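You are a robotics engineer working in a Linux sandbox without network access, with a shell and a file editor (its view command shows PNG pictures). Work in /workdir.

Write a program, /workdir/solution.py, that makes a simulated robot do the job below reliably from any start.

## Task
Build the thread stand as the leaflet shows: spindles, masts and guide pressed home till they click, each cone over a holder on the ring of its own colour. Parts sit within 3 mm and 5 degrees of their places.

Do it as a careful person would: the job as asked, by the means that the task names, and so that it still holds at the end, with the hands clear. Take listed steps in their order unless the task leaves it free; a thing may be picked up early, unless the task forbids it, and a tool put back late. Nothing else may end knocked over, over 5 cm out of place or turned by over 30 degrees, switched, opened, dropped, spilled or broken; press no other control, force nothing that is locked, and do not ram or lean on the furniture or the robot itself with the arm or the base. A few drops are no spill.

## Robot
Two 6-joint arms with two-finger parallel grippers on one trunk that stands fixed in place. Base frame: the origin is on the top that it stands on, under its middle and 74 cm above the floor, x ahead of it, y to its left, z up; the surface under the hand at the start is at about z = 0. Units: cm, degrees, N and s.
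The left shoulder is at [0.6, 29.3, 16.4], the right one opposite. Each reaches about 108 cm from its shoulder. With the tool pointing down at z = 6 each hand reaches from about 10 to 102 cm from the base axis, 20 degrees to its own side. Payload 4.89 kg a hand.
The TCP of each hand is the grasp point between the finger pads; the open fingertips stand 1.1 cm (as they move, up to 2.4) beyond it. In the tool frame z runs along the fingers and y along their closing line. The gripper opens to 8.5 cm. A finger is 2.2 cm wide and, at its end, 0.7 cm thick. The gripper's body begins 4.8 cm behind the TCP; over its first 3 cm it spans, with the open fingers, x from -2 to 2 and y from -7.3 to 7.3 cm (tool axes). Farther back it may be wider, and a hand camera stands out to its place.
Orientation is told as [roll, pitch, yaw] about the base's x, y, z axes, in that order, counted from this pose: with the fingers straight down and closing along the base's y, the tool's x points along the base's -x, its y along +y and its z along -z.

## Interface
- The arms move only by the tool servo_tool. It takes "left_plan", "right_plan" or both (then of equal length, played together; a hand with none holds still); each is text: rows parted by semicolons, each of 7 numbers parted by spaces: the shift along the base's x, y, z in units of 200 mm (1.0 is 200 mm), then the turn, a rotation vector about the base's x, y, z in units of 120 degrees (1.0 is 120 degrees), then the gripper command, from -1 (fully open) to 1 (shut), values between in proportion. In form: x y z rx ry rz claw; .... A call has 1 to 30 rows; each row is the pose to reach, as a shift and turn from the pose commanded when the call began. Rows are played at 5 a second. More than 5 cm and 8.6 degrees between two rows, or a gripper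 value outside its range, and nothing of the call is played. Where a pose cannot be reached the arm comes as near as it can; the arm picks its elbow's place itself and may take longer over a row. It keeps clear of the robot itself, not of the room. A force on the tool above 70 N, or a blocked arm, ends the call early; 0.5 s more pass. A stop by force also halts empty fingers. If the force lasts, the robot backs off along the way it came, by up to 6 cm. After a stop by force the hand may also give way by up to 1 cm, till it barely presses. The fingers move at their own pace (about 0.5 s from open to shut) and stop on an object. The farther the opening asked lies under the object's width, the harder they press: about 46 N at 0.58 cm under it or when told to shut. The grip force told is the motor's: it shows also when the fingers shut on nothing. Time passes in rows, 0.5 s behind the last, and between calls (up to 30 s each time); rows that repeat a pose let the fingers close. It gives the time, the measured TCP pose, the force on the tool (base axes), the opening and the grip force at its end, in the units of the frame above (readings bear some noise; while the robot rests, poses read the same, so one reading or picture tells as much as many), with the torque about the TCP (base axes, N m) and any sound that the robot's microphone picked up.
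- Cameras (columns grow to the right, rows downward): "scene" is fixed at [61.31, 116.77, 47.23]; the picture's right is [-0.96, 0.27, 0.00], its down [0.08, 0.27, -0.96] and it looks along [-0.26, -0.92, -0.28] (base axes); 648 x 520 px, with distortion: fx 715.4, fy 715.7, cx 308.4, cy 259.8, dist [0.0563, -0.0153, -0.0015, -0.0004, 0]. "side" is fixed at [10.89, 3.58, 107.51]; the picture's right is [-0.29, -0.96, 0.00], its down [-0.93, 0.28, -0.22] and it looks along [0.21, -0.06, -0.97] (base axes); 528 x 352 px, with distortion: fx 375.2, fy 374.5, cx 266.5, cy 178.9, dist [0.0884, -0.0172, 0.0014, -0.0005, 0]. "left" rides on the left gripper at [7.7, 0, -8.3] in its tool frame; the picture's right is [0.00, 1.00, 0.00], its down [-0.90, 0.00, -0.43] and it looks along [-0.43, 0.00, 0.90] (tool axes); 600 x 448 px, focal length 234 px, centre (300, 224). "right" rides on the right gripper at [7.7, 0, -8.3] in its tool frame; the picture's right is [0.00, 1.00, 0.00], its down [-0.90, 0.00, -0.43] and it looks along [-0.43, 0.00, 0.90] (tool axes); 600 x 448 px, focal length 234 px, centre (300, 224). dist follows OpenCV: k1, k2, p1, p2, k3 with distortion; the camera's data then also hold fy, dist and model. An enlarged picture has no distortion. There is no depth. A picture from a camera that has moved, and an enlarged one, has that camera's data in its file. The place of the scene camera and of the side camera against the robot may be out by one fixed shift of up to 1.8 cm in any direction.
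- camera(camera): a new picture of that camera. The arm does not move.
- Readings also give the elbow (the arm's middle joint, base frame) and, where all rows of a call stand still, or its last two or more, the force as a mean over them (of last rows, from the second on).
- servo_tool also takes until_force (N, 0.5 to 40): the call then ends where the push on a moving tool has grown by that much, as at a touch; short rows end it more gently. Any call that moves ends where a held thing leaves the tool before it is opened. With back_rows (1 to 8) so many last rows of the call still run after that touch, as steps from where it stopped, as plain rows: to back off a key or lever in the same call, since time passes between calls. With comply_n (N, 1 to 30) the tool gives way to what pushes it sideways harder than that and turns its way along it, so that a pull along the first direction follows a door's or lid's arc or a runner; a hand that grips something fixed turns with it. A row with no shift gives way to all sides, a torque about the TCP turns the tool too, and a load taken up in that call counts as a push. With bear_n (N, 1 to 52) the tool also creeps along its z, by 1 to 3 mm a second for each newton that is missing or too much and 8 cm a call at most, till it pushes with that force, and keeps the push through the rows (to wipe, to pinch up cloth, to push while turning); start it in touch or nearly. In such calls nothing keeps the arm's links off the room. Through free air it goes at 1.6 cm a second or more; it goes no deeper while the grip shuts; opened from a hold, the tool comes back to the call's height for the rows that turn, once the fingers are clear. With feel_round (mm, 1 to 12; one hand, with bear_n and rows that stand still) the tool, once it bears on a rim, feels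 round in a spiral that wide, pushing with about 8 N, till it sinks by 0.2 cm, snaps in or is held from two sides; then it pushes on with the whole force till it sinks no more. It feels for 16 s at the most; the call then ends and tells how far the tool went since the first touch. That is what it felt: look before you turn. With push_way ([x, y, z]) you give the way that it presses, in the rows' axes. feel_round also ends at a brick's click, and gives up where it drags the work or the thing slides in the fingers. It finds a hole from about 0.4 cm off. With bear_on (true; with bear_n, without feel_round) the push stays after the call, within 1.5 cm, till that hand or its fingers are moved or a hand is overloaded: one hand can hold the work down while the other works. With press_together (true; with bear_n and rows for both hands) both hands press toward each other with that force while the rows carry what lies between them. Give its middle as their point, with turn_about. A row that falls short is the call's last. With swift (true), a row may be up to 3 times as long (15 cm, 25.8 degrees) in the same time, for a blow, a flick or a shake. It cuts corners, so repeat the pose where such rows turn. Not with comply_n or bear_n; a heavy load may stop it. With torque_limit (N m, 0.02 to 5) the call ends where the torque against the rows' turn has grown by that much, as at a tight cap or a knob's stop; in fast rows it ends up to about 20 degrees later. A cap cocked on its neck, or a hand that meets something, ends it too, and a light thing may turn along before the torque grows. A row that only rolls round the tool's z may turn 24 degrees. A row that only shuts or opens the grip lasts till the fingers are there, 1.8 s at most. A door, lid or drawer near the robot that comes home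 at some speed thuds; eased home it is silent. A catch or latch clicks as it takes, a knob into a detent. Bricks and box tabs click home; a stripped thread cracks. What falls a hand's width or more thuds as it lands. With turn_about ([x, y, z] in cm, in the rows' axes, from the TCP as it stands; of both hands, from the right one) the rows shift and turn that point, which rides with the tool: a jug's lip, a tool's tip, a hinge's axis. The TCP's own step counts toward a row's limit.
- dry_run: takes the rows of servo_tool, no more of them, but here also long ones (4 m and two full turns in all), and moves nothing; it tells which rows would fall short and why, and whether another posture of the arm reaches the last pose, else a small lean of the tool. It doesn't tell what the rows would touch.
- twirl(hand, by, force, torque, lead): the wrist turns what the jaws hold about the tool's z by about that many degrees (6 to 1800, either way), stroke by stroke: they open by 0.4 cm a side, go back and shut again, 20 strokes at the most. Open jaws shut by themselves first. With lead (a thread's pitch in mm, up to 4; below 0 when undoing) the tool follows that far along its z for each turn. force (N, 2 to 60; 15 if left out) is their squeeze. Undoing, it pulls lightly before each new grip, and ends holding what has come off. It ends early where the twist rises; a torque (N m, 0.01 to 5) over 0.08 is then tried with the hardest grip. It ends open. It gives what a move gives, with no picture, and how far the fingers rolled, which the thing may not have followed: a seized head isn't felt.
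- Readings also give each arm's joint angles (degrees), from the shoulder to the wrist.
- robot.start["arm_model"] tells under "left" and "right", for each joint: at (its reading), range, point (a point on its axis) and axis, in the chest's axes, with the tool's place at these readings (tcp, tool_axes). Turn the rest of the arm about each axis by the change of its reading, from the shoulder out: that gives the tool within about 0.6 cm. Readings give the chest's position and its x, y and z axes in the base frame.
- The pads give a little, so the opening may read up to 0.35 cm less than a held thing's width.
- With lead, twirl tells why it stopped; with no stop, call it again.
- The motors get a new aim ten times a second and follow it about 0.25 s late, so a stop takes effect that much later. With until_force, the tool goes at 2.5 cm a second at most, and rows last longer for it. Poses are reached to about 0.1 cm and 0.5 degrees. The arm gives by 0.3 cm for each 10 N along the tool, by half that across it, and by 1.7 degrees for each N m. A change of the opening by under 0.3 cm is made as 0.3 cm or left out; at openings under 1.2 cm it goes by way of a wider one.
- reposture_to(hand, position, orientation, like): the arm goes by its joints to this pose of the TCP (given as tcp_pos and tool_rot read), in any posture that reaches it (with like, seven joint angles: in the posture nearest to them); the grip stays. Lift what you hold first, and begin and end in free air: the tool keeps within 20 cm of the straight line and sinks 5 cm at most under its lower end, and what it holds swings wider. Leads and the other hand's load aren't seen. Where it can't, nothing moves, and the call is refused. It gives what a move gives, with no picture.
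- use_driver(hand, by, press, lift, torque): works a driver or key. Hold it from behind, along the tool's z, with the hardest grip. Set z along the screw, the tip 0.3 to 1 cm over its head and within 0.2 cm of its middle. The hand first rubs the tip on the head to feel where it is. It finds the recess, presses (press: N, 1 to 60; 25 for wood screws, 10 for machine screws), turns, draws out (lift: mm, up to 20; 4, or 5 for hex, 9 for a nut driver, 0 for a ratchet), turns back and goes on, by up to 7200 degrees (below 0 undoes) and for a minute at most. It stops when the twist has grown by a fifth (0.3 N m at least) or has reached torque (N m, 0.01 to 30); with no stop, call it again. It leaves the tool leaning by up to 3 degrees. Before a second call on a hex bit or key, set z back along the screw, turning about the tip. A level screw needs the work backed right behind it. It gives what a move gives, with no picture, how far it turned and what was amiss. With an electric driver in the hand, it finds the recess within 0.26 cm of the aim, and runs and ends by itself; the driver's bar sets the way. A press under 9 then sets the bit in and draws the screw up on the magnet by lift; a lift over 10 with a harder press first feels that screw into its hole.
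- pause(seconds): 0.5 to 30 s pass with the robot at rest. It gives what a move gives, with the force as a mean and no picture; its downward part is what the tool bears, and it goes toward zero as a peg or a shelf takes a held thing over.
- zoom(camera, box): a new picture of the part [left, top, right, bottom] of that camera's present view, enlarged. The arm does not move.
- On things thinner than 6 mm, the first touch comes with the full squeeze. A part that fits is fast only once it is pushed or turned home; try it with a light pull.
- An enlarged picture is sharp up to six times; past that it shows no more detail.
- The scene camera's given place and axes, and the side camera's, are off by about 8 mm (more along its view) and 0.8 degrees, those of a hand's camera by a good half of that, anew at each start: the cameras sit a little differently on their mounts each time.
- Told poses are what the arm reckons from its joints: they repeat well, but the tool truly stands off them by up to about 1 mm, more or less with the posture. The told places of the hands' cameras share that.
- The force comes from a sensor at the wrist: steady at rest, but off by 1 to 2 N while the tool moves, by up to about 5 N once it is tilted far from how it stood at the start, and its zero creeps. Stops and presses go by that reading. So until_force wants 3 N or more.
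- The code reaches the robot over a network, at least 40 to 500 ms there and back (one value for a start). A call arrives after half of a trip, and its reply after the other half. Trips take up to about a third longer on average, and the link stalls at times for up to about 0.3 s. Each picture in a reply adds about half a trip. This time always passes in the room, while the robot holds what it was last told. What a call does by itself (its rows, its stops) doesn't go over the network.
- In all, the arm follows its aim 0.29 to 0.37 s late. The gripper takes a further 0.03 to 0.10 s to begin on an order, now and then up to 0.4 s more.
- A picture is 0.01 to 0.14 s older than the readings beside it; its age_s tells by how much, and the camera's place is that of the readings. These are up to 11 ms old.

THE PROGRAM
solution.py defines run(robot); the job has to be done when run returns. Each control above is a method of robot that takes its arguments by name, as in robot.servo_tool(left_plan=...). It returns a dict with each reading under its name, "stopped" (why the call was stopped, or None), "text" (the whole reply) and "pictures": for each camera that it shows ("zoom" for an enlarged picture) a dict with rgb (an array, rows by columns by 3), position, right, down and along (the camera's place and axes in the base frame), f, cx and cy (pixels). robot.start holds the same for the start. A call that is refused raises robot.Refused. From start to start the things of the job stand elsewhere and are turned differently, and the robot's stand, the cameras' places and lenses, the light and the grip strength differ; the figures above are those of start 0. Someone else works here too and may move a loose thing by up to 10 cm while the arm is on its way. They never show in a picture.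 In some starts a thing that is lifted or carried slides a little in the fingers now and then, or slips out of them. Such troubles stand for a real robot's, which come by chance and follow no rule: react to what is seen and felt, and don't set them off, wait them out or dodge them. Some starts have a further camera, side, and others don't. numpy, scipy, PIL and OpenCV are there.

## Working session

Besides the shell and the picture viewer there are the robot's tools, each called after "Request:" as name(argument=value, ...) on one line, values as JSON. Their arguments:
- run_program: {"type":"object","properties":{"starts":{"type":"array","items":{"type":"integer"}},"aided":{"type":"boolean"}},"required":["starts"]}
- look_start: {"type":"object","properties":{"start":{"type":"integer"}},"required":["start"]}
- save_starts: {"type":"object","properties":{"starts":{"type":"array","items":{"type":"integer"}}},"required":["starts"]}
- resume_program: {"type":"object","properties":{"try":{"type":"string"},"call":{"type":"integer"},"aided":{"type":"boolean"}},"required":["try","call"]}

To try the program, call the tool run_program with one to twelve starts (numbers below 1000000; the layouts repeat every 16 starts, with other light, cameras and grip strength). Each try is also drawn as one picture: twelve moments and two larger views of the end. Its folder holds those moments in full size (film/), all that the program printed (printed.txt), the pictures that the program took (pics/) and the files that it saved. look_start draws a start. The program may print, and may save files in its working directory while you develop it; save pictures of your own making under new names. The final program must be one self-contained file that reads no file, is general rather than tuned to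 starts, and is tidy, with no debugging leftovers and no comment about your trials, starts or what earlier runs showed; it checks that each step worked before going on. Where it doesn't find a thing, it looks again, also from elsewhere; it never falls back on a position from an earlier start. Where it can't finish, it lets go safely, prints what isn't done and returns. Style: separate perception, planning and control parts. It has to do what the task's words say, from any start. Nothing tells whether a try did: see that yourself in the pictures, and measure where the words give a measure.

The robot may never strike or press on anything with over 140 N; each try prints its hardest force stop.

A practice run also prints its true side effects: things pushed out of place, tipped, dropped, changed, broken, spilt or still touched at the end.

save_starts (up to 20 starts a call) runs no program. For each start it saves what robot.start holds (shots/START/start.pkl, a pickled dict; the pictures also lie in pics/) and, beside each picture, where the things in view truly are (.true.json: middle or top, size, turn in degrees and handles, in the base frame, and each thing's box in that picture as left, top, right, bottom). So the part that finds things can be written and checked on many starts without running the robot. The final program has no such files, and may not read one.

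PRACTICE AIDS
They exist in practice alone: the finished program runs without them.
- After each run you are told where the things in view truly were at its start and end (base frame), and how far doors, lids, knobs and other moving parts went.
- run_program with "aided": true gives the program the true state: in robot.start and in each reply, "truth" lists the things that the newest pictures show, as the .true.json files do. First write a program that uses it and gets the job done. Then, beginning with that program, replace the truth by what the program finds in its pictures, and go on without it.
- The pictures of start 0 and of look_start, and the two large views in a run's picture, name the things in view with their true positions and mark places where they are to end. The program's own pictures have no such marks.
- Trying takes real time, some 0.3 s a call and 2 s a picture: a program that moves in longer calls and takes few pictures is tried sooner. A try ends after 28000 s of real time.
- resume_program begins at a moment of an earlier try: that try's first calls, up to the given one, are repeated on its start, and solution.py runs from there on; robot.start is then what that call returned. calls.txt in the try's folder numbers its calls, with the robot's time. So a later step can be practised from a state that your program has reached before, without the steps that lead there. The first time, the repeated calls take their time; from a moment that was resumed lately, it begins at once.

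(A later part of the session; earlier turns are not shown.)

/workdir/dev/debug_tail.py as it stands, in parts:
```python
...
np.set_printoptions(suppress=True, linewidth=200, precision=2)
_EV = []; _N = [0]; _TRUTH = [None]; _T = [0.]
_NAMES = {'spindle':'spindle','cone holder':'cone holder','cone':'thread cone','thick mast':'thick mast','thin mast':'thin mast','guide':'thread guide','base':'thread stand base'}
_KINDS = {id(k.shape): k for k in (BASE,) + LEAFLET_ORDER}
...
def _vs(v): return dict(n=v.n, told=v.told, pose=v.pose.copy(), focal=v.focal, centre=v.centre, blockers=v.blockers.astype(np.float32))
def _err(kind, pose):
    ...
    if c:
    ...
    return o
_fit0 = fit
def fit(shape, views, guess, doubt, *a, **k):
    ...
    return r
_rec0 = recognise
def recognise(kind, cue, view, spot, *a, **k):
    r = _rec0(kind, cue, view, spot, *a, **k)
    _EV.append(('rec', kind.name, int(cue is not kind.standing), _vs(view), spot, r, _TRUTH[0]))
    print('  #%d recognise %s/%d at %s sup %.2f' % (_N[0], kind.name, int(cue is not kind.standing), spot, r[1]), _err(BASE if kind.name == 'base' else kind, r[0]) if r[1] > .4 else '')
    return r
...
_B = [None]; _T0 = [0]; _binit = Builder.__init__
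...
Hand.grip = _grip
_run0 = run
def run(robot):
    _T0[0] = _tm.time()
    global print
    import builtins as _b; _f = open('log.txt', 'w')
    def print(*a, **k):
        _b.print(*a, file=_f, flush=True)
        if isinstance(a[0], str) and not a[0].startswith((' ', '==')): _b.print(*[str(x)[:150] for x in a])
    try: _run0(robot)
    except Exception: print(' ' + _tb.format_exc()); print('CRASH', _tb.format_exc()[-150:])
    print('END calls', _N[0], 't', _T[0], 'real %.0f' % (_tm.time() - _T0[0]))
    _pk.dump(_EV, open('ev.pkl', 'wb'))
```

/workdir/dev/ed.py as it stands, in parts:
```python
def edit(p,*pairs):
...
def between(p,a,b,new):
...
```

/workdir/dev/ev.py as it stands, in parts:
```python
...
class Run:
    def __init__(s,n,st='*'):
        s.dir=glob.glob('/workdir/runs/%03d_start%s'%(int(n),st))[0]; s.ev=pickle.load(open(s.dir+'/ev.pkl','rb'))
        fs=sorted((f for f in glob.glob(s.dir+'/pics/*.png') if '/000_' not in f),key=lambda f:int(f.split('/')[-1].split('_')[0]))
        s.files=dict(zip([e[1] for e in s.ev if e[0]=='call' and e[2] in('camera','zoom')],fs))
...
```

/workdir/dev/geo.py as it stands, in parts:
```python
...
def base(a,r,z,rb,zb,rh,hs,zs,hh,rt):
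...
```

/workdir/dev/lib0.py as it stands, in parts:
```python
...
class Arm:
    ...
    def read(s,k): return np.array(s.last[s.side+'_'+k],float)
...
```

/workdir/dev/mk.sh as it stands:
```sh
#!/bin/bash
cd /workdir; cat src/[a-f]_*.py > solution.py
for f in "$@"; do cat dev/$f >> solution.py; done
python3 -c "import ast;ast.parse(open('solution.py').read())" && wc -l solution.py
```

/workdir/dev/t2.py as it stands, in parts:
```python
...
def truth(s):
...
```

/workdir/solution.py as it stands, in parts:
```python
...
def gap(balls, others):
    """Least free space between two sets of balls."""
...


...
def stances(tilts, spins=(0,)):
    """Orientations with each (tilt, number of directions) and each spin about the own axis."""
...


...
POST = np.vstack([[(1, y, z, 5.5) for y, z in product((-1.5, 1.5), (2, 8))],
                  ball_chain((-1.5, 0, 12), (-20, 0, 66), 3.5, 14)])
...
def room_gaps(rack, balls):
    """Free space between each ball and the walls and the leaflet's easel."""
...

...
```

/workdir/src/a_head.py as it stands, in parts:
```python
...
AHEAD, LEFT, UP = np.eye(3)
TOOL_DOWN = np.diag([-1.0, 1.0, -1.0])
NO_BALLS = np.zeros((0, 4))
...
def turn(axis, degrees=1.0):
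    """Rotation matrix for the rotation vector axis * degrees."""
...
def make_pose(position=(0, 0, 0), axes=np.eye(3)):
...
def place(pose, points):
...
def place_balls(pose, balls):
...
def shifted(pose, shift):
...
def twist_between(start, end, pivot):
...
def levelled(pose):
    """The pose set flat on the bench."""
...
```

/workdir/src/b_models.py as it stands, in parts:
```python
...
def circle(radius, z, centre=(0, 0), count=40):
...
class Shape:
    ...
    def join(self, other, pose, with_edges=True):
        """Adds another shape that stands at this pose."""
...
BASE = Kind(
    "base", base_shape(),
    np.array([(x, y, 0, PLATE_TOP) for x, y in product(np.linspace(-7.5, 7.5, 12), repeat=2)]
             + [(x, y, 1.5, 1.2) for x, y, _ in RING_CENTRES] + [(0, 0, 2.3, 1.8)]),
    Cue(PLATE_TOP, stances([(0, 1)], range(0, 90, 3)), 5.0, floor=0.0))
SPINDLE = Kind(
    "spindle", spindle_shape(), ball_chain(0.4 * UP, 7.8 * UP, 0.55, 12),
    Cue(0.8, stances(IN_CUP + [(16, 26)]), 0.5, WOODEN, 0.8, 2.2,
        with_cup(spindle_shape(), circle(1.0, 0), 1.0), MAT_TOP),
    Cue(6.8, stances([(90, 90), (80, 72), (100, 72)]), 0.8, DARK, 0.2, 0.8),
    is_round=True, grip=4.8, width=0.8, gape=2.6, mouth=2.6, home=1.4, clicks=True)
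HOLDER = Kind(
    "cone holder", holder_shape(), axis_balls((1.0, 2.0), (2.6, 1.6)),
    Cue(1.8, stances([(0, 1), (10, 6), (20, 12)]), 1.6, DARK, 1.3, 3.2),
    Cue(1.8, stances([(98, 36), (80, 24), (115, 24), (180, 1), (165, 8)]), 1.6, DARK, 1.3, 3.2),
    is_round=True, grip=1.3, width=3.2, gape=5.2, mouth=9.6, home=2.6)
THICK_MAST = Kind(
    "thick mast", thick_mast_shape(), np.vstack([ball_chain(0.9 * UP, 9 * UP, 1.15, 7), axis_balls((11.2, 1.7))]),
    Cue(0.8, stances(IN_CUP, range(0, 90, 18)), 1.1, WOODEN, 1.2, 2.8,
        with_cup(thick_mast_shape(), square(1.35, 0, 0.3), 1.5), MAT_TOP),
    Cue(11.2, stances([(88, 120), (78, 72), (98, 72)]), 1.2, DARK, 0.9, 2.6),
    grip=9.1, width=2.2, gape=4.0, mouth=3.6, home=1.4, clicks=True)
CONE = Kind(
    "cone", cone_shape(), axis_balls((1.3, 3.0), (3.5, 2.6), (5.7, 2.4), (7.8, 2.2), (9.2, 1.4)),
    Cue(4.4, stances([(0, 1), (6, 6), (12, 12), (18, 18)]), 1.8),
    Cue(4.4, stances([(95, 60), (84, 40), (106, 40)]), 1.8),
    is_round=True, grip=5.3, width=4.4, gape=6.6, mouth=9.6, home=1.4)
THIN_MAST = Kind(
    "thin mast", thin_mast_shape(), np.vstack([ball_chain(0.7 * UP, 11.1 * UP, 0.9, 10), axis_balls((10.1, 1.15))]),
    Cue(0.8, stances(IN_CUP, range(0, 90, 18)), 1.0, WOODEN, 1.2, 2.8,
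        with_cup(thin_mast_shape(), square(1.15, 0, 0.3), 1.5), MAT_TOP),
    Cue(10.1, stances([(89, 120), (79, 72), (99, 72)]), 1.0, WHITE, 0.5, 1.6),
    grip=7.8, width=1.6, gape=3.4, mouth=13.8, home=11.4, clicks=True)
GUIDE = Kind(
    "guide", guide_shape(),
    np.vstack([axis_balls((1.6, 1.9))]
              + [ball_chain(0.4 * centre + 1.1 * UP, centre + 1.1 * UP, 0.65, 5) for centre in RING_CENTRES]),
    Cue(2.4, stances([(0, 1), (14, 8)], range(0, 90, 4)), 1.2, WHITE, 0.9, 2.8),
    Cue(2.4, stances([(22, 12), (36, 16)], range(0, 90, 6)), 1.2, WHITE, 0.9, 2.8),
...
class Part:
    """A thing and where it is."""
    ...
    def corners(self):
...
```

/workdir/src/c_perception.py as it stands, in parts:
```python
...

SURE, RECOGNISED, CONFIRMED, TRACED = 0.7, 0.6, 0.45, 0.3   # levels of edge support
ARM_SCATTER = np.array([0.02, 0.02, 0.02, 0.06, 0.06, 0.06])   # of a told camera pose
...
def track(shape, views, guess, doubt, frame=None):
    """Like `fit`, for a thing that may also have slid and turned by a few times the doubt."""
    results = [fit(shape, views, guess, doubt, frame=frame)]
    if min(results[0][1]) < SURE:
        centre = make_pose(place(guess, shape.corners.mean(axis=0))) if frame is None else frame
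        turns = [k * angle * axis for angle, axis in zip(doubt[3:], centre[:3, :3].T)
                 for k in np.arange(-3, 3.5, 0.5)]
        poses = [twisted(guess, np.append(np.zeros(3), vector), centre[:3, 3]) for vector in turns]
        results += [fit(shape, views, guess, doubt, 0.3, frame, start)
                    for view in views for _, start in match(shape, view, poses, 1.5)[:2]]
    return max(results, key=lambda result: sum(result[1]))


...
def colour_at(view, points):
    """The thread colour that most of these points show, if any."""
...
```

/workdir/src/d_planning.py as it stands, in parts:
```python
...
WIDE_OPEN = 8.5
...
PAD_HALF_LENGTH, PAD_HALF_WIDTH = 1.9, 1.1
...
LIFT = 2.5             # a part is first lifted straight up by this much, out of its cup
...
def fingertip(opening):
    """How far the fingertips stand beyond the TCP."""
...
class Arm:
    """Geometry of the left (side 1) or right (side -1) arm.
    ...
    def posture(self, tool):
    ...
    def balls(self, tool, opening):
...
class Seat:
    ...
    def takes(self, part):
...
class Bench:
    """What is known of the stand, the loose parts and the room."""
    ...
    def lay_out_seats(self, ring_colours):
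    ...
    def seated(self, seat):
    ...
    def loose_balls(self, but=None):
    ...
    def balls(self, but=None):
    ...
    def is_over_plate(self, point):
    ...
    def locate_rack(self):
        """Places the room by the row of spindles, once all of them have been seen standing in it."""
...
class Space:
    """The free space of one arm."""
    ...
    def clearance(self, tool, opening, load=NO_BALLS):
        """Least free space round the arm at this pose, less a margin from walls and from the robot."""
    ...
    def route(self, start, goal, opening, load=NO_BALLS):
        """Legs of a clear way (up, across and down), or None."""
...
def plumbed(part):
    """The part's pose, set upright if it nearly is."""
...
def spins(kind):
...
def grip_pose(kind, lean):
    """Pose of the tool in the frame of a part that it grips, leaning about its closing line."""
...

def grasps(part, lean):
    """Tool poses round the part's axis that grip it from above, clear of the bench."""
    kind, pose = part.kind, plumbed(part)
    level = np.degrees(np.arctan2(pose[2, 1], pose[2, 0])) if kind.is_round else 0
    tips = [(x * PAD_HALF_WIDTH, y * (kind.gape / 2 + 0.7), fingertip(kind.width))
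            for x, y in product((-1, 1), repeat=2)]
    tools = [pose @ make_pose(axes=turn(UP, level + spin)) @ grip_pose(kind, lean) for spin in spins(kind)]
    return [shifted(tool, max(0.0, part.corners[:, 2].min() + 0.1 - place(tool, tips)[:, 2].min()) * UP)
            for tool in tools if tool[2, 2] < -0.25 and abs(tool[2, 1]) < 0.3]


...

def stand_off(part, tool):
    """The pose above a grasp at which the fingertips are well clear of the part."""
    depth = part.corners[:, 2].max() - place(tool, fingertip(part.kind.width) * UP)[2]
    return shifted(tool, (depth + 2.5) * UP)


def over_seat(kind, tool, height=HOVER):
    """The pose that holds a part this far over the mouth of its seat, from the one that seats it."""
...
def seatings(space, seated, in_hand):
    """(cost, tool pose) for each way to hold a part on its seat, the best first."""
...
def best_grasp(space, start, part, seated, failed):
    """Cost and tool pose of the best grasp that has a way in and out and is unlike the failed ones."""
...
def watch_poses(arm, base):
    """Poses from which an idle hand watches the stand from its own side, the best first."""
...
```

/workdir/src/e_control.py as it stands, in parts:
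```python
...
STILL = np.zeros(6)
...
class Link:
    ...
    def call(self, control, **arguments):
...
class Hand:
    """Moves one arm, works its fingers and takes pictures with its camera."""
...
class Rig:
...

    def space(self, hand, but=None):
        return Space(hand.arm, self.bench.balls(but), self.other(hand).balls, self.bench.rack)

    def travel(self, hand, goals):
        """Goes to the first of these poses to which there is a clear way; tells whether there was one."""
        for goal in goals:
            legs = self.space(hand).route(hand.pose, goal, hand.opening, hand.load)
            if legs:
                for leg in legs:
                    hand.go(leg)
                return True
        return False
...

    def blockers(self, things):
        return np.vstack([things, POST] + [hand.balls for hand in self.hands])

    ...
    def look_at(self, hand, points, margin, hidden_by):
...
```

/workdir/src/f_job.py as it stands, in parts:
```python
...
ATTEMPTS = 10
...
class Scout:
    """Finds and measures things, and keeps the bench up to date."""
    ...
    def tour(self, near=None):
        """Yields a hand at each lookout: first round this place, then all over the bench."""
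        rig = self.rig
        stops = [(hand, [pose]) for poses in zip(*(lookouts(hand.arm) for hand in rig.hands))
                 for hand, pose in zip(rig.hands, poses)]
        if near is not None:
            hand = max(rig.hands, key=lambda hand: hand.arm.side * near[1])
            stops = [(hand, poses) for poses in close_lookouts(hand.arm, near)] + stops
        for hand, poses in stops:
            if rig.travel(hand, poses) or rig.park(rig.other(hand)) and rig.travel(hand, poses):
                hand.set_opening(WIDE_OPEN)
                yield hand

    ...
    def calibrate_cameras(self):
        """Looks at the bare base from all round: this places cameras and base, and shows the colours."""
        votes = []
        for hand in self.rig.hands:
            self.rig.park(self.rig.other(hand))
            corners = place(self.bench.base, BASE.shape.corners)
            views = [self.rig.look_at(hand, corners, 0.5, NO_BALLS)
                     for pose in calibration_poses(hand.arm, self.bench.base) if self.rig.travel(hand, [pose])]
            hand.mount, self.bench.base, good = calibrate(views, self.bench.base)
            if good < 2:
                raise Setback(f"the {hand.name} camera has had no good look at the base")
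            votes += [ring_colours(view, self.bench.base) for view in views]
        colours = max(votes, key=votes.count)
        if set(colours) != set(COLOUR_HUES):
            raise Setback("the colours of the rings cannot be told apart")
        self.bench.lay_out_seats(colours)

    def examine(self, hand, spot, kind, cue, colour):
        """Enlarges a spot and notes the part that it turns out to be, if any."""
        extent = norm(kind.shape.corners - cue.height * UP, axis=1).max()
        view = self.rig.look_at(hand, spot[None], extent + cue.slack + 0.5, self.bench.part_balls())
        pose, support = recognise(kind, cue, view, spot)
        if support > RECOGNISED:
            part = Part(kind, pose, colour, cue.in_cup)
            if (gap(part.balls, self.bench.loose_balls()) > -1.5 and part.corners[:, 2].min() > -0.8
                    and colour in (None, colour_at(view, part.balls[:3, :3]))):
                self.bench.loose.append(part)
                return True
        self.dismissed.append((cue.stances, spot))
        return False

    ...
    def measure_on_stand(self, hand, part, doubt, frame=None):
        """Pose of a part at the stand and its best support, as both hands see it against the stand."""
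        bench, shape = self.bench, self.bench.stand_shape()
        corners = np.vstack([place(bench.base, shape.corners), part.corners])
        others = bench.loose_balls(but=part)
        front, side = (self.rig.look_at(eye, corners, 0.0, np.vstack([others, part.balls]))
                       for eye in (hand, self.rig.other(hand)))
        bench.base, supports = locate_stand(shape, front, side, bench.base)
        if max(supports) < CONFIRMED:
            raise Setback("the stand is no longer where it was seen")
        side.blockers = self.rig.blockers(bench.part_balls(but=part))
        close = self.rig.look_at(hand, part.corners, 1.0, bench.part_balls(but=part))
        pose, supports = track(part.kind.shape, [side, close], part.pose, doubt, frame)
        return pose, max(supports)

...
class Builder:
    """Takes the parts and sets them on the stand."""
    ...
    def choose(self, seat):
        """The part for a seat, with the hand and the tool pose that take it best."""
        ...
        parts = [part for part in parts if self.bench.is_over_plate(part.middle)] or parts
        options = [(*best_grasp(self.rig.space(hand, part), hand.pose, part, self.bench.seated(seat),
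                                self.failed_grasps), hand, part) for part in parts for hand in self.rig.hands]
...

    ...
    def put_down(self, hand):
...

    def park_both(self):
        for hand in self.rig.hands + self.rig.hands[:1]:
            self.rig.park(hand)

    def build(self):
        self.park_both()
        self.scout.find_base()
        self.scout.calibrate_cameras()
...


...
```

```bash
cd /workdir && python3 - <<'E'
import sys; sys.path.insert(0,'/workdir/dev')
from ed import *
between('src/d_planning.py','def grasps(','def stand_off(','''def grasp(part, spin, lean):
    """The tool pose that grips a part, with the fingertips clear of what it rests on."""
    kind = part.kind
    tool = plumbed(part) @ make_pose(axes=turn(UP, spin)) @ grip_pose(kind, lean)
    tips = [(x * PAD_HALF_WIDTH, y * (kind.gape / 2 + 0.7), fingertip(kind.width))
            for x, y in product((-1, 1), repeat=2)]
    return shifted(tool, max(0.0, part.corners[:, 2].min() + 0.1 - place(tool, tips)[:, 2].min()) * UP)


def grasps(part, lean):
    """The grasps round a part's axis that come from above and close nearly level."""
    pose = plumbed(part)
    level = np.degrees(np.arctan2(pose[2, 1], pose[2, 0])) if part.kind.is_round else 0
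    tools = [grasp(part, level + spin, lean) for spin in spins(part.kind)]
    return [tool for tool in tools if tool[2, 2] < -0.25 and abs(tool[2, 1]) < (0.3 if part.kind.is_round else 0.72)]


def nearest_grasp(part, tool):
    """The grasp of a part, as it now lies, that is most like this one."""
    axes = plumbed(part)[:3, :3].T @ tool[:3, :3] @ TOOL_DOWN
    spin, lean = np.degrees(np.arctan2([-axes[0, 1], -axes[2, 0]], [axes[1, 1], axes[2, 2]]))
    return grasp(part, spin if part.kind.is_round else 90 * round(spin / 90), lean)


''')
edit('src/c_perception.py',("SURE, RECOGNISED, CONFIRMED, TRACED = 0.7, 0.6","RECOGNISED, CONFIRMED, TRACED = 0.6"),
("if min(results[0][1]) < SURE:","if np.mean(results[0][1]) < RECOGNISED:"),
("key=lambda result: sum(result[1]))","key=lambda result: np.mean(result[1]) + 0.04 * (result is results[0]))"))
edit('src/e_control.py',
("""    def space(self, hand, but=None):
        return Space(hand.arm, self.bench.balls(but), self.other(hand).balls, self.bench.rack)
""",'''    def space(self, hand, but=None):
        return Space(hand.arm, self.bench.balls(but), self.other(hand).balls, self.bench.rack)

    def space_to_take(self, hand, part):
        """The space that a hand will have for taking a part, once the other one is parked."""
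        other = self.other(hand)
        alone = replace(self.space(other), other_arm=NO_BALLS)
        parked = next((pose for pose in watch_poses(other.arm, self.bench.base)
                       if alone.clearance(pose, WIDE_OPEN) > 0), other.pose)
        return replace(self.space(hand, part), other_arm=other.arm.balls(parked, WIDE_OPEN))
'''),
("""    def blockers(""","""    def park_both(self):
        return all([self.park(hand) for hand in self.hands + self.hands[:1]][1:])

    def make_room_for(self, hand):
        return self.park(self.other(hand)) or self.park_both()

    def blockers("""))
edit('src/f_job.py',
("rig.park(rig.other(hand)) and","rig.make_room_for(hand) and"),
("            self.rig.park(self.rig.other(hand))\n            corners","            self.rig.make_room_for(hand)\n            corners"),
("        self.rig.park(self.rig.other(hand))\n","        self.rig.make_room_for(hand)\n"),
("best_grasp(self.rig.space(hand, part)","best_grasp(self.rig.space_to_take(hand, part)"),
("colour_at(view, part.balls[:3, :3])","colour_at(view, place(pose, circle(2.0, 4.4)))"),
("""        corners = np.vstack([place(bench.base, shape.corners), part.corners])
        others = bench.loose_balls(but=part)
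        front, side = (self.rig.look_at(eye, corners, 0.0, np.vstack([others, part.balls]))
                       for eye in (hand, self.rig.other(hand)))
""","""        corners = place(bench.base, shape.corners)
        hidden_by = np.vstack([bench.loose_balls(), part.balls])
        front = self.rig.look_at(hand, corners, 0.0, hidden_by)
        side = self.rig.look_at(self.rig.other(hand), np.vstack([corners, part.corners]), 0.0, hidden_by)
"""),
("""    def park_both(self):
        for hand in self.rig.hands + self.rig.hands[:1]:
            self.rig.park(hand)

""",""))
s=open('src/f_job.py').read().replace("self.park_both()","self.rig.park_both()"); open('src/f_job.py','w').write(s)
between('dev/debug_tail.py','_fit0 = fit','_rec0 =','''_track0 = track
def track(shape, views, guess, doubt, *a, **k):
    t0 = _tm.process_time(); r = _track0(shape, views, guess, doubt, *a, **k); who = _sys._getframe(1).f_code.co_name
    if who == 'measure_on_stand': who = _sys._getframe(2).f_code.co_name
    kind = _KINDS.get(id(shape), BASE)
    _EV.append(('fit', who, kind.name, [_vs(v) for v in views], guess, doubt, a, k, r, _TRUTH[0], [s.filled for s in _B[0].bench.seats]))
    print('  #%d %s %s sup %s moved %s' % (_N[0], who, kind.name, np.array(r[1]), twist_between(guess, r[0], guess[:3, 3])), _err(kind, r[0]), 'cpu %.1f' % (_tm.process_time() - t0))
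    return r
''')
edit('dev/debug_tail.py',("int(cue is not kind.standing), _vs(view), spot, r, _TRUTH[0]))","_ci(kind, cue), _vs(view), spot, r, _TRUTH[0], cue.floor))"),
("print('  #%d recognise %s/%d at %s sup %.2f' % (_N[0], kind.name, int(cue is not kind.standing), spot","print('  #%d recognise %s/%d at %s sup %.2f' % (_N[0], kind.name, _ci(kind, cue), spot"),
("_rec0 = recognise\n","_rec0 = recognise\ndef _ci(kind, cue): return 0 if cue.stances is kind.standing.stances else 1 if cue.stances is kind.fallen.stances else 2\n"),
("    print('END calls'","    _verdict(robot)\n    print('END calls'"),
("_run0 = run\n",'''def _verdict(robot):
    b = _B[0].bench
    if _TRUTH[0] is None or b.base is None: return
    T = robot.camera(camera='scene')['truth']; base = levelled(b.base); bad = []; worst = 0
    tb = [t for t in T if t['name'] == _NAMES['base']]
    if tb: base[:2, 3] = (np.array(tb[0]['centre'][:2]) + np.mean([t['centre'][:2] for t in T if norm(np.subtract(t['centre'], tb[0]['centre'])[:2]) < .3], 0)) / 2
    for s in b.seats:
        m = place(base, s.offset + s.kind.middle); c = [t for t in T if t['name'] == _NAMES[s.kind.name]]
        if not c: continue
        t = min(c, key=lambda t: norm(t['centre'] - m)); d = norm(t['centre'] - m)
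        if d < 3: worst = max(worst, d)
        if s.filled and (d > .27 or t['tilt'] > 4): bad.append('%s %.2f %d' % (s, d, t['tilt']))
    print('VERDICT filled %d/15 worst %.2f bad %s' % (sum(s.filled for s in b.seats), worst, bad))
_run0 = run
'''))
E
cat > dev/tail_drop.py <<'E'


# ---------------- deliberate drops, for practice ----------------
_RNG = [None]; _DUE = [None]; _LEFT = [0]; ATTEMPTS = 6; _PDROP = {'spindle': .5, 'cone holder': .5, 'cone': .5}
_grip1 = Hand.grip
def _grip2(self, part):
    _grip1(self, part); _DUE[0] = None
    if _LEFT[0]: _LEFT[0] -= 1; _DUE[0] = int(_RNG[0].integers(4, 27))
Hand.grip = _grip2
_play0 = Hand.play
def _play(self, twists, **o):
    if self.held and _DUE[0] is not None:
        if 'until_force' in o: _DUE[0] = 0; twists = [STILL] * 2
        if _DUE[0] < len(twists):
            k, _DUE[0] = _DUE[0], None; kind = self.held.kind
            tw = (list(twists) + [twists[-1]] * 3)[:k + 2]; tw += [tw[-1]] * 2
            rows = ";".join(" ".join(f"{v:.5f}" for v in (*t[:3] / 20, *t[3:] / 120, 1 if i < k else 1 - 2 * (kind.width + 1.3) / 8.5)) for i, t in enumerate(tw))
            before = [t['centre'] for t in self.link.call('camera', camera='scene')['truth']]
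            self.link.call('servo_tool', **{self.name + '_plan': rows})
            self.link.call('pause', seconds=3)
            T = self.link.call('camera', camera='scene')['truth']
            print('  #%d DROP' % _N[0], kind.name, 'from', self.pose[:3, 3], 'base', _B[0].bench.base[:2, 3], '->', [(t['name'], t['centre'], t['tilt']) for t in T if min(norm(np.subtract(t['centre'], c)) for c in before) > .4])
            return _play0(self, [STILL] * 4)
        _DUE[0] -= len(twists)
    return _play0(self, twists, **o)
Hand.play = _play
class _Skip(Exception): pass
_search0 = Scout.search
def _search(self, kind, near):
    n = sum(p.kind is kind for p in self.bench.loose); _search0(self, kind, near)
    if sum(p.kind is kind for p in self.bench.loose) == n: raise _Skip('search failed')
Scout.search = _search
_fill1 = Builder.fill
def _fill2(self, seat):
    if _RNG[0] is None: _RNG[0] = np.random.default_rng(int(abs(self.rig.link.robot.start['pictures']['scene']['f']) * 1000) + _SEED)
    b = self.bench
    if any(s.kind is k and s.colour == seat.colour for s in _SKIPPED for k in {HOLDER: [SPINDLE], CONE: [SPINDLE, HOLDER], THIN_MAST: [THICK_MAST], GUIDE: [THICK_MAST, THIN_MAST]}.get(seat.kind, [])):
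        _SKIPPED.append(seat); b.seats = [s for s in b.seats if s is not seat]; return
    _LEFT[0] = int(_RNG[0].random() < _PDROP.get(seat.kind.name, .85)); d = _LEFT[0]
    try:
        _fill1(self, seat)
        if d: print('  RECOVERED', seat.kind.name)
    except (Setback, _Skip) as e:
        print('FAILED', seat, e); _SKIPPED.append(seat); b.seats = [s for s in b.seats if s is not seat]
        for h in self.rig.hands:
            if h.held: self.put_down(h)
Builder.fill = _fill2
_SKIPPED = []; _SEED = 0; _QUIET = True
E
python3 - <<'E'
import sys; sys.path.insert(0,'/workdir/dev')
from ed import *
edit('dev/debug_tail.py',("not a[0].startswith((' ', '==')):","not a[0].startswith((' ', '==')) and not (_QUIET and ': ' in a[0] and a[0][0].islower()):"),("_EV = []; ","_QUIET = False; _EV = []; "))
edit('dev/ev.py',("if '/000_' not in f)","if '/000_' not in f)"))
E
cat > dev/t3.py <<'E'
from t2 import *
KIND={'spindle':SPINDLE,'cone holder':HOLDER,'thread cone':CONE,'thick mast':THICK_MAST,'thin mast':THIN_MAST,'thread guide':GUIDE}
def bench_of(s,rng):
    T=truth(s); b=Bench()
    for t in T:
        if 'base' in t['name']: b.base=make_pose(np.array(t['centre'])*(1,1,0),turn(UP,t['yaw'])); continue
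        if t['name'] not in KIND: continue
        k=KIND[t['name']]; a=rng.uniform(0,6.28); R=turn((np.cos(a),np.sin(a),0) if k is not HOLDER else (0,-1,0),t['tilt'])@turn(UP,t['yaw'])
        b.loose.append(Part(k,make_pose(t['centre']-R@k.middle,R)))
    b.lay_out_seats([None]*4); b.locate_rack(); return b
ARMS=[Arm(1),Arm(-1)]
def plan(b,part,seat):
    park={a:next(p for p in watch_poses(a,b.base) if Space(a,b.balls(),NO_BALLS,b.rack).clearance(p,8.5)>0) for a in ARMS}
    opts=[]
    for a,o in (ARMS,ARMS[::-1]):
        sp=Space(a,b.balls(part),o.balls(park[o],8.5),b.rack); opts.append((*best_grasp(sp,park[a],part,b.seated(seat),[]),a,sp))
    c,t,a,sp=min(opts,key=lambda o:o[0])
    if t is None: return c,t,a,None
    ih=inv(t)@part.pose; K=part.kind
    r=any(sp.route(shifted(t,LIFT*UP),over_seat(K,x),K.width,place_balls(ih,K.balls)) for _,x in seatings(sp,b.seated(seat),ih))
    return c,t,a,r
if __name__=='__main__':
  for s in map(int,sys.argv[1:]) if sys.argv[1:] else range(16):
    rng=np.random.default_rng(s); b=bench_of(s,rng); t0=time.time()
    for seat in b.seats:
        part=next(p for p in b.loose if seat.takes(p)); c,t,a,r=plan(b,part,seat)
        if not r or c>35: print(s,'FAIL' if not r else '',part.kind.name,part.middle,'side',a.side,'cost %.0f'%c,t is not None and a.posture(t))
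        b.loose.remove(part); seat.filled=True
    print(s,'time %.0f'%(time.time()-t0),end='; ')
E
cd dev; (python3 t3.py 0 1 2 3 4 5 6 7 > o1.txt 2>&1 &  python3 t3.py 8 9 10 11 12 13 14 15 > o2.txt 2>&1; wait); cat o1.txt o2.txt
```

```text
0  cone holder [ 18.8 -41.6   2.2] side -1 cost 68 [ -27.9   24.5    3.8   35.6  -17.1 -157.7]
0 time 10; 1  cone holder [ 18.5 -31.6   2.3] side -1 cost 58 [  13.    19.6    4.2   13.7  -14.  -167.8]
1  guide [11.4 26.9  1.6] side 1 cost 38 [-36.5  22.7   4.   22.8  10.5 156.7]
1 time 9; 2 time 8; 3  cone holder [ 18.6 -34.8   2.2] side -1 cost 55 [   2.6   19.4    4.1   17.   -15.9 -157.3]
3  guide [21.1 37.8  2.4] side 1 cost 39 [ 18.   22.3   4.8  22.6  11.1 155.2]
3 time 7; 4  cone holder [  7.9 -27.1   1.8] side -1 cost 38 [ 53.5  25.9   3.7  32.3 -14.3  21.3]
4 time 8; 5 time 8; 6  cone holder [ 17.5 -31.7   2.2] side -1 cost 56 [  12.    20.5    4.1   18.3  -13.2 -166.6]
6  cone holder [ 20.4 -39.9   2.6] side -1 cost 37 [ -14.1   20.3    4.6   17.   -18.6 -133.7]
6  guide [19.7 28.3  2.2] side 1 cost 40 [-19.1  23.7   4.5  15.7  10.8   0.9]
6 time 9; 7  cone holder [  3.6 -18.6   1.8] side -1 cost 36 [61.9 33.6  3.7 35.  -0.6  0.9]
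7  cone holder [  0.1 -28.    1.8] side -1 cost 55 [74.7 28.9  3.6 44.2 -9.4  9.5]
7 time 7; 8  cone holder [ 18.5 -41.9   2.2] side -1 cost 76 [-25.1  28.3   3.5  48.2 -19.3  16.4]
8 time 9; 9  cone holder [ 16.8 -32.3   1.8] side -1 cost 35 [  18.6   20.4    3.8   17.5  -18.1 -135.4]
9  guide [19.6 33.7  2.4] side 1 cost 38 [ -1.1  22.7   4.8  21.8  12.5 151.5]
9 time 7; 10  guide [19.4 25.6  2.2] side 1 cost 37 [ -23.4   20.3    4.5    4.2    7.6 -160.2]
10 time 6; 11  cone holder [ 17.7 -36.    1.8] side -1 cost 46 [   6.1   23.4    3.7   28.9  -20.6 -147.5]
11 time 7; 12 time 6; 13  cone holder [ 18.8 -32.1   2.2] side -1 cost 52 [   0.4   20.     4.1   18.1   -8.4 -168. ]
13 time 9; 14 time 9; 15 time 7; 
```

```bash
cd /workdir && dev/mk.sh debug_tail.py tail_drop.py && python3 -m pyflakes solution.py 2>&1 | head; cd dev; cat > t4.py <<'E'
from t3 import *
rng=np.random.default_rng(int(sys.argv[1])); res=Counter()
for it in range(60):
    s=rng.integers(16); b=bench_of(s,rng); k=rng.integers(14)
    for seat in b.seats[:k+1]:
        part=next(p for p in b.loose if seat.takes(p)); b.loose.remove(part); seat.filled=True
    seat.filled=False; K=seat.kind
    while 1:
        R=turn(UP,rng.uniform(0,360))@K.fallen.stances[0]; p=np.array([rng.uniform(10,48),rng.uniform(-40,30),0]); z=-(K.shape.corners@R[2]).min()+1.4*b.is_over_plate(p)
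        part=Part(K,make_pose((p-R@K.middle)*(1,1,0)+z*UP,R))
        if gap(part.balls,np.vstack([b.balls(),POST]))>-.3 and room_gaps(b.rack,part.balls).min()>0 and norm(abs(p[:2])-(6,42))>11: break
    b.loose.append(part); t0=time.time(); c,t,a,r=plan(b,part,seat)
    o='none' if t is None else 'direct' if r else 'regrasp'; res[o]+=1
    if o!='direct': print(s,o,K.name,part.middle,R[:,2],'base',b.base[:2,3],'cost %.0f gap %.1f'%(c,gap(part.balls,b.balls(part))),'t %.0f'%(time.time()-t0))
print(res)
E
(python3 t4.py 1 > o1.txt 2>&1 &  python3 t4.py 2 > o2.txt 2>&1; wait); cat o1.txt o2.txt
```

```text
1806 solution.py
python3.13: No module named pyflakes
9 none spindle [44.9 17.9  0.4] [-0.5 -0.9  0. ] base [25.8 -1. ] cost inf gap -0.3 t 1
1 regrasp cone [41.9 10.9  2.4] [-0.9 -0.5 -0.1] base [27.7  0.9] cost 218 gap 2.3 t 1
9 regrasp cone holder [12.9 -5.8  1.5] [-1.  -0.  -0.1] base [25.8 -1. ] cost 233 gap 2.0 t 1
6 regrasp spindle [13.7 11.9  0.4] [-0.2  1.   0. ] base [36.8 -0.1] cost 213 gap 9.2 t 1
8 regrasp cone [13.5 27.4  2.4] [ 0.9  0.4 -0.1] base [30.4 -0.6] cost 291 gap 1.8 t 1
9 none spindle [ 34.3 -36.7   0.4] [0.9 0.4 0. ] base [25.8 -1. ] cost inf gap 0.7 t 1
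14 none spindle [24.6 29.1  0.4] [-0.6 -0.8  0. ] base [35.5 -2.3] cost inf gap 0.4 t 1
14 regrasp cone holder [16.5  3.   1.5] [ 1.  -0.2 -0.1] base [35.5 -2.3] cost 199 gap 6.4 t 1
0 regrasp cone holder [ 18.4 -28.3   1.5] [ 0.6 -0.8 -0.1] base [26.5 -4.4] cost 234 gap 14.0 t 1
1 none cone [37.  10.6  2.4] [ 0.1 -1.  -0.1] base [27.7  0.9] cost inf gap 0.3 t 1
11 regrasp cone [ 16.3 -18.2   2.4] [ 1.   0.1 -0.1] base [ 27.2 -10.7] cost 243 gap 0.3 t 1
13 regrasp cone holder [19.7 12.2  1.5] [-0.4  0.9 -0.1] base [29.2  0.1] cost 213 gap 3.7 t 1
7 regrasp cone holder [26.6 16.5  1.5] [ 0.8  0.6 -0.1] base [25.4  1.1] cost 253 gap 0.2 t 1
14 regrasp thin mast [12.9 21.   0.7] [0.5 0.9 0. ] base [35.5 -2.3] cost 235 gap 6.2 t 0
15 regrasp cone holder [25.2 -8.5  1.5] [ 0.3 -0.9 -0.1] base [ 35.5 -14.2] cost 304 gap -0.2 t 1
11 regrasp cone holder [ 23.  -37.3   1.5] [-0.1 -1.  -0.1] base [ 27.2 -10.7] cost 252 gap 9.1 t 1
7 none spindle [ 11.3 -27.3   0.4] [-0.9  0.5  0. ] base [25.4  1.1] cost inf gap 5.0 t 1
14 regrasp cone holder [ 24.  -38.9   1.5] [ 0.3  0.9 -0.1] base [35.5 -2.3] cost 99 gap 3.9 t 1
9 regrasp cone holder [ 48.  -19.    1.5] [-0.9 -0.5 -0.1] base [25.8 -1. ] cost 249 gap 2.9 t 1
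15 none cone holder [31.3  7.6  1.5] [-0.6 -0.8 -0.1] base [ 35.5 -14.2] cost inf gap 1.7 t 1
7 regrasp cone holder [ 23.8 -24.3   1.5] [-0.9 -0.5 -0.1] base [25.4  1.1] cost 232 gap 12.2 t 1
6 regrasp spindle [11.6 -6.3  0.4] [-0.6 -0.8  0. ] base [36.8 -0.1] cost 295 gap 11.6 t 1
2 regrasp spindle [36.   9.8  0.4] [ 1.  -0.3  0. ] base [26.7 -0.4] cost 246 gap 1.2 t 1
8 regrasp cone holder [ 35.3 -29.4   1.5] [ 0.8 -0.6 -0.1] base [30.4 -0.6] cost 223 gap 7.0 t 1
5 regrasp cone [ 27.  -29.7   2.4] [-1.   0.1 -0.1] base [33.   0.8] cost 228 gap 10.2 t 1
7 regrasp spindle [44.6  3.2  0.4] [0.9 0.4 0. ] base [25.4  1.1] cost 236 gap 6.2 t 1
2 none spindle [ 39.2 -34.2   0.4] [1.  0.2 0. ] base [26.7 -0.4] cost inf gap 0.9 t 1
Counter({'direct': 33, 'regrasp': 20, 'none': 7})
7 regrasp thick mast [ 25.5 -26.3   1. ] [ 0.1 -1.   0. ] base [25.4  1.1] cost 236 gap 10.5 t 0
15 regrasp cone holder [ 29.9 -39.5   1.5] [-0.7  0.7 -0.1] base [ 35.5 -14.2] cost 229 gap 11.5 t 1
8 regrasp cone holder [36.3 22.4  1.5] [-0.7 -0.7 -0.1] base [30.4 -0.6] cost 276 gap -0.0 t 1
3 regrasp cone holder [15.8 -9.7  1.5] [ 0.5  0.9 -0.1] base [28.4  4.1] cost 196 gap 7.4 t 1
4 none thick mast [ 30.  -10.3   1. ] [0. 1. 0.] base [40.6 -1.3] cost inf gap 0.3 t 0
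6 none spindle [ 19.  -28.4   0.4] [-1.   0.2  0. ] base [36.8 -0.1] cost inf gap 1.1 t 1
12 regrasp cone [13.5 11.1  2.4] [-0.5  0.9 -0.1] base [38.9  1.8] cost 212 gap 10.9 t 1
10 none cone [11.8  5.1  2.4] [-0.9  0.4 -0.1] base [27.1  0.5] cost inf gap 0.7 t 1
4 regrasp thick mast [33.2 25.3  1. ] [ 0.7 -0.7  0. ] base [40.6 -1.3] cost 217 gap 4.0 t 0
13 none cone holder [ 43.9 -32.3   1.5] [ 0.9 -0.5 -0.1] base [29.2  0.1] cost inf gap -0.1 t 1
0 regrasp thick mast [ 32.9 -32.2   1. ] [-0.5 -0.8  0. ] base [26.5 -4.4] cost 216 gap 11.6 t 0
15 regrasp cone holder [ 26.3 -33.    1.5] [-0.7 -0.7 -0.1] base [ 35.5 -14.2] cost 234 gap 7.1 t 1
1 regrasp cone holder [14.1  4.9  1.5] [ 0.7 -0.7 -0.1] base [27.7  0.9] cost 229 gap 1.6 t 1
1 regrasp cone holder [45.1 21.4  1.5] [-0.1  1.  -0.1] base [27.7  0.9] cost 264 gap 1.0 t 1
10 regrasp thin mast [ 14.5 -20.8   0.7] [-1.  -0.3  0. ] base [27.1  0.5] cost 241 gap 10.1 t 0
3 regrasp cone holder [ 17.2 -11.    1.5] [-0.6 -0.8 -0.1] base [28.4  4.1] cost 230 gap 7.2 t 1
5 regrasp spindle [28.  23.2  0.4] [-0.9  0.3  0. ] base [33.   0.8] cost 214 gap 3.2 t 1
2 regrasp cone holder [15.3 -1.1  1.5] [-0.9 -0.4 -0.1] base [26.7 -0.4] cost 239 gap 0.2 t 1
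14 regrasp thick mast [11.2 24.3  1. ] [-0.9  0.4  0. ] base [35.5 -2.3] cost 291 gap 6.0 t 0
14 regrasp cone [25.6 16.2  2.4] [-0.6  0.8 -0.1] base [35.5 -2.3] cost 213 gap 4.0 t 1
15 none cone holder [ 42.7 -38.2   1.5] [-0.4  0.9 -0.1] base [ 35.5 -14.2] cost inf gap 1.1 t 1
12 regrasp cone [ 15.4 -21.8   2.4] [-0.5 -0.9 -0.1] base [38.9  1.8] cost 233 gap 14.8 t 1
9 none cone [ 44.1 -38.8   2.4] [ 0.7  0.7 -0.1] base [25.8 -1. ] cost inf gap -0.2 t 1
Counter({'direct': 37, 'regrasp': 17, 'none': 6})
```

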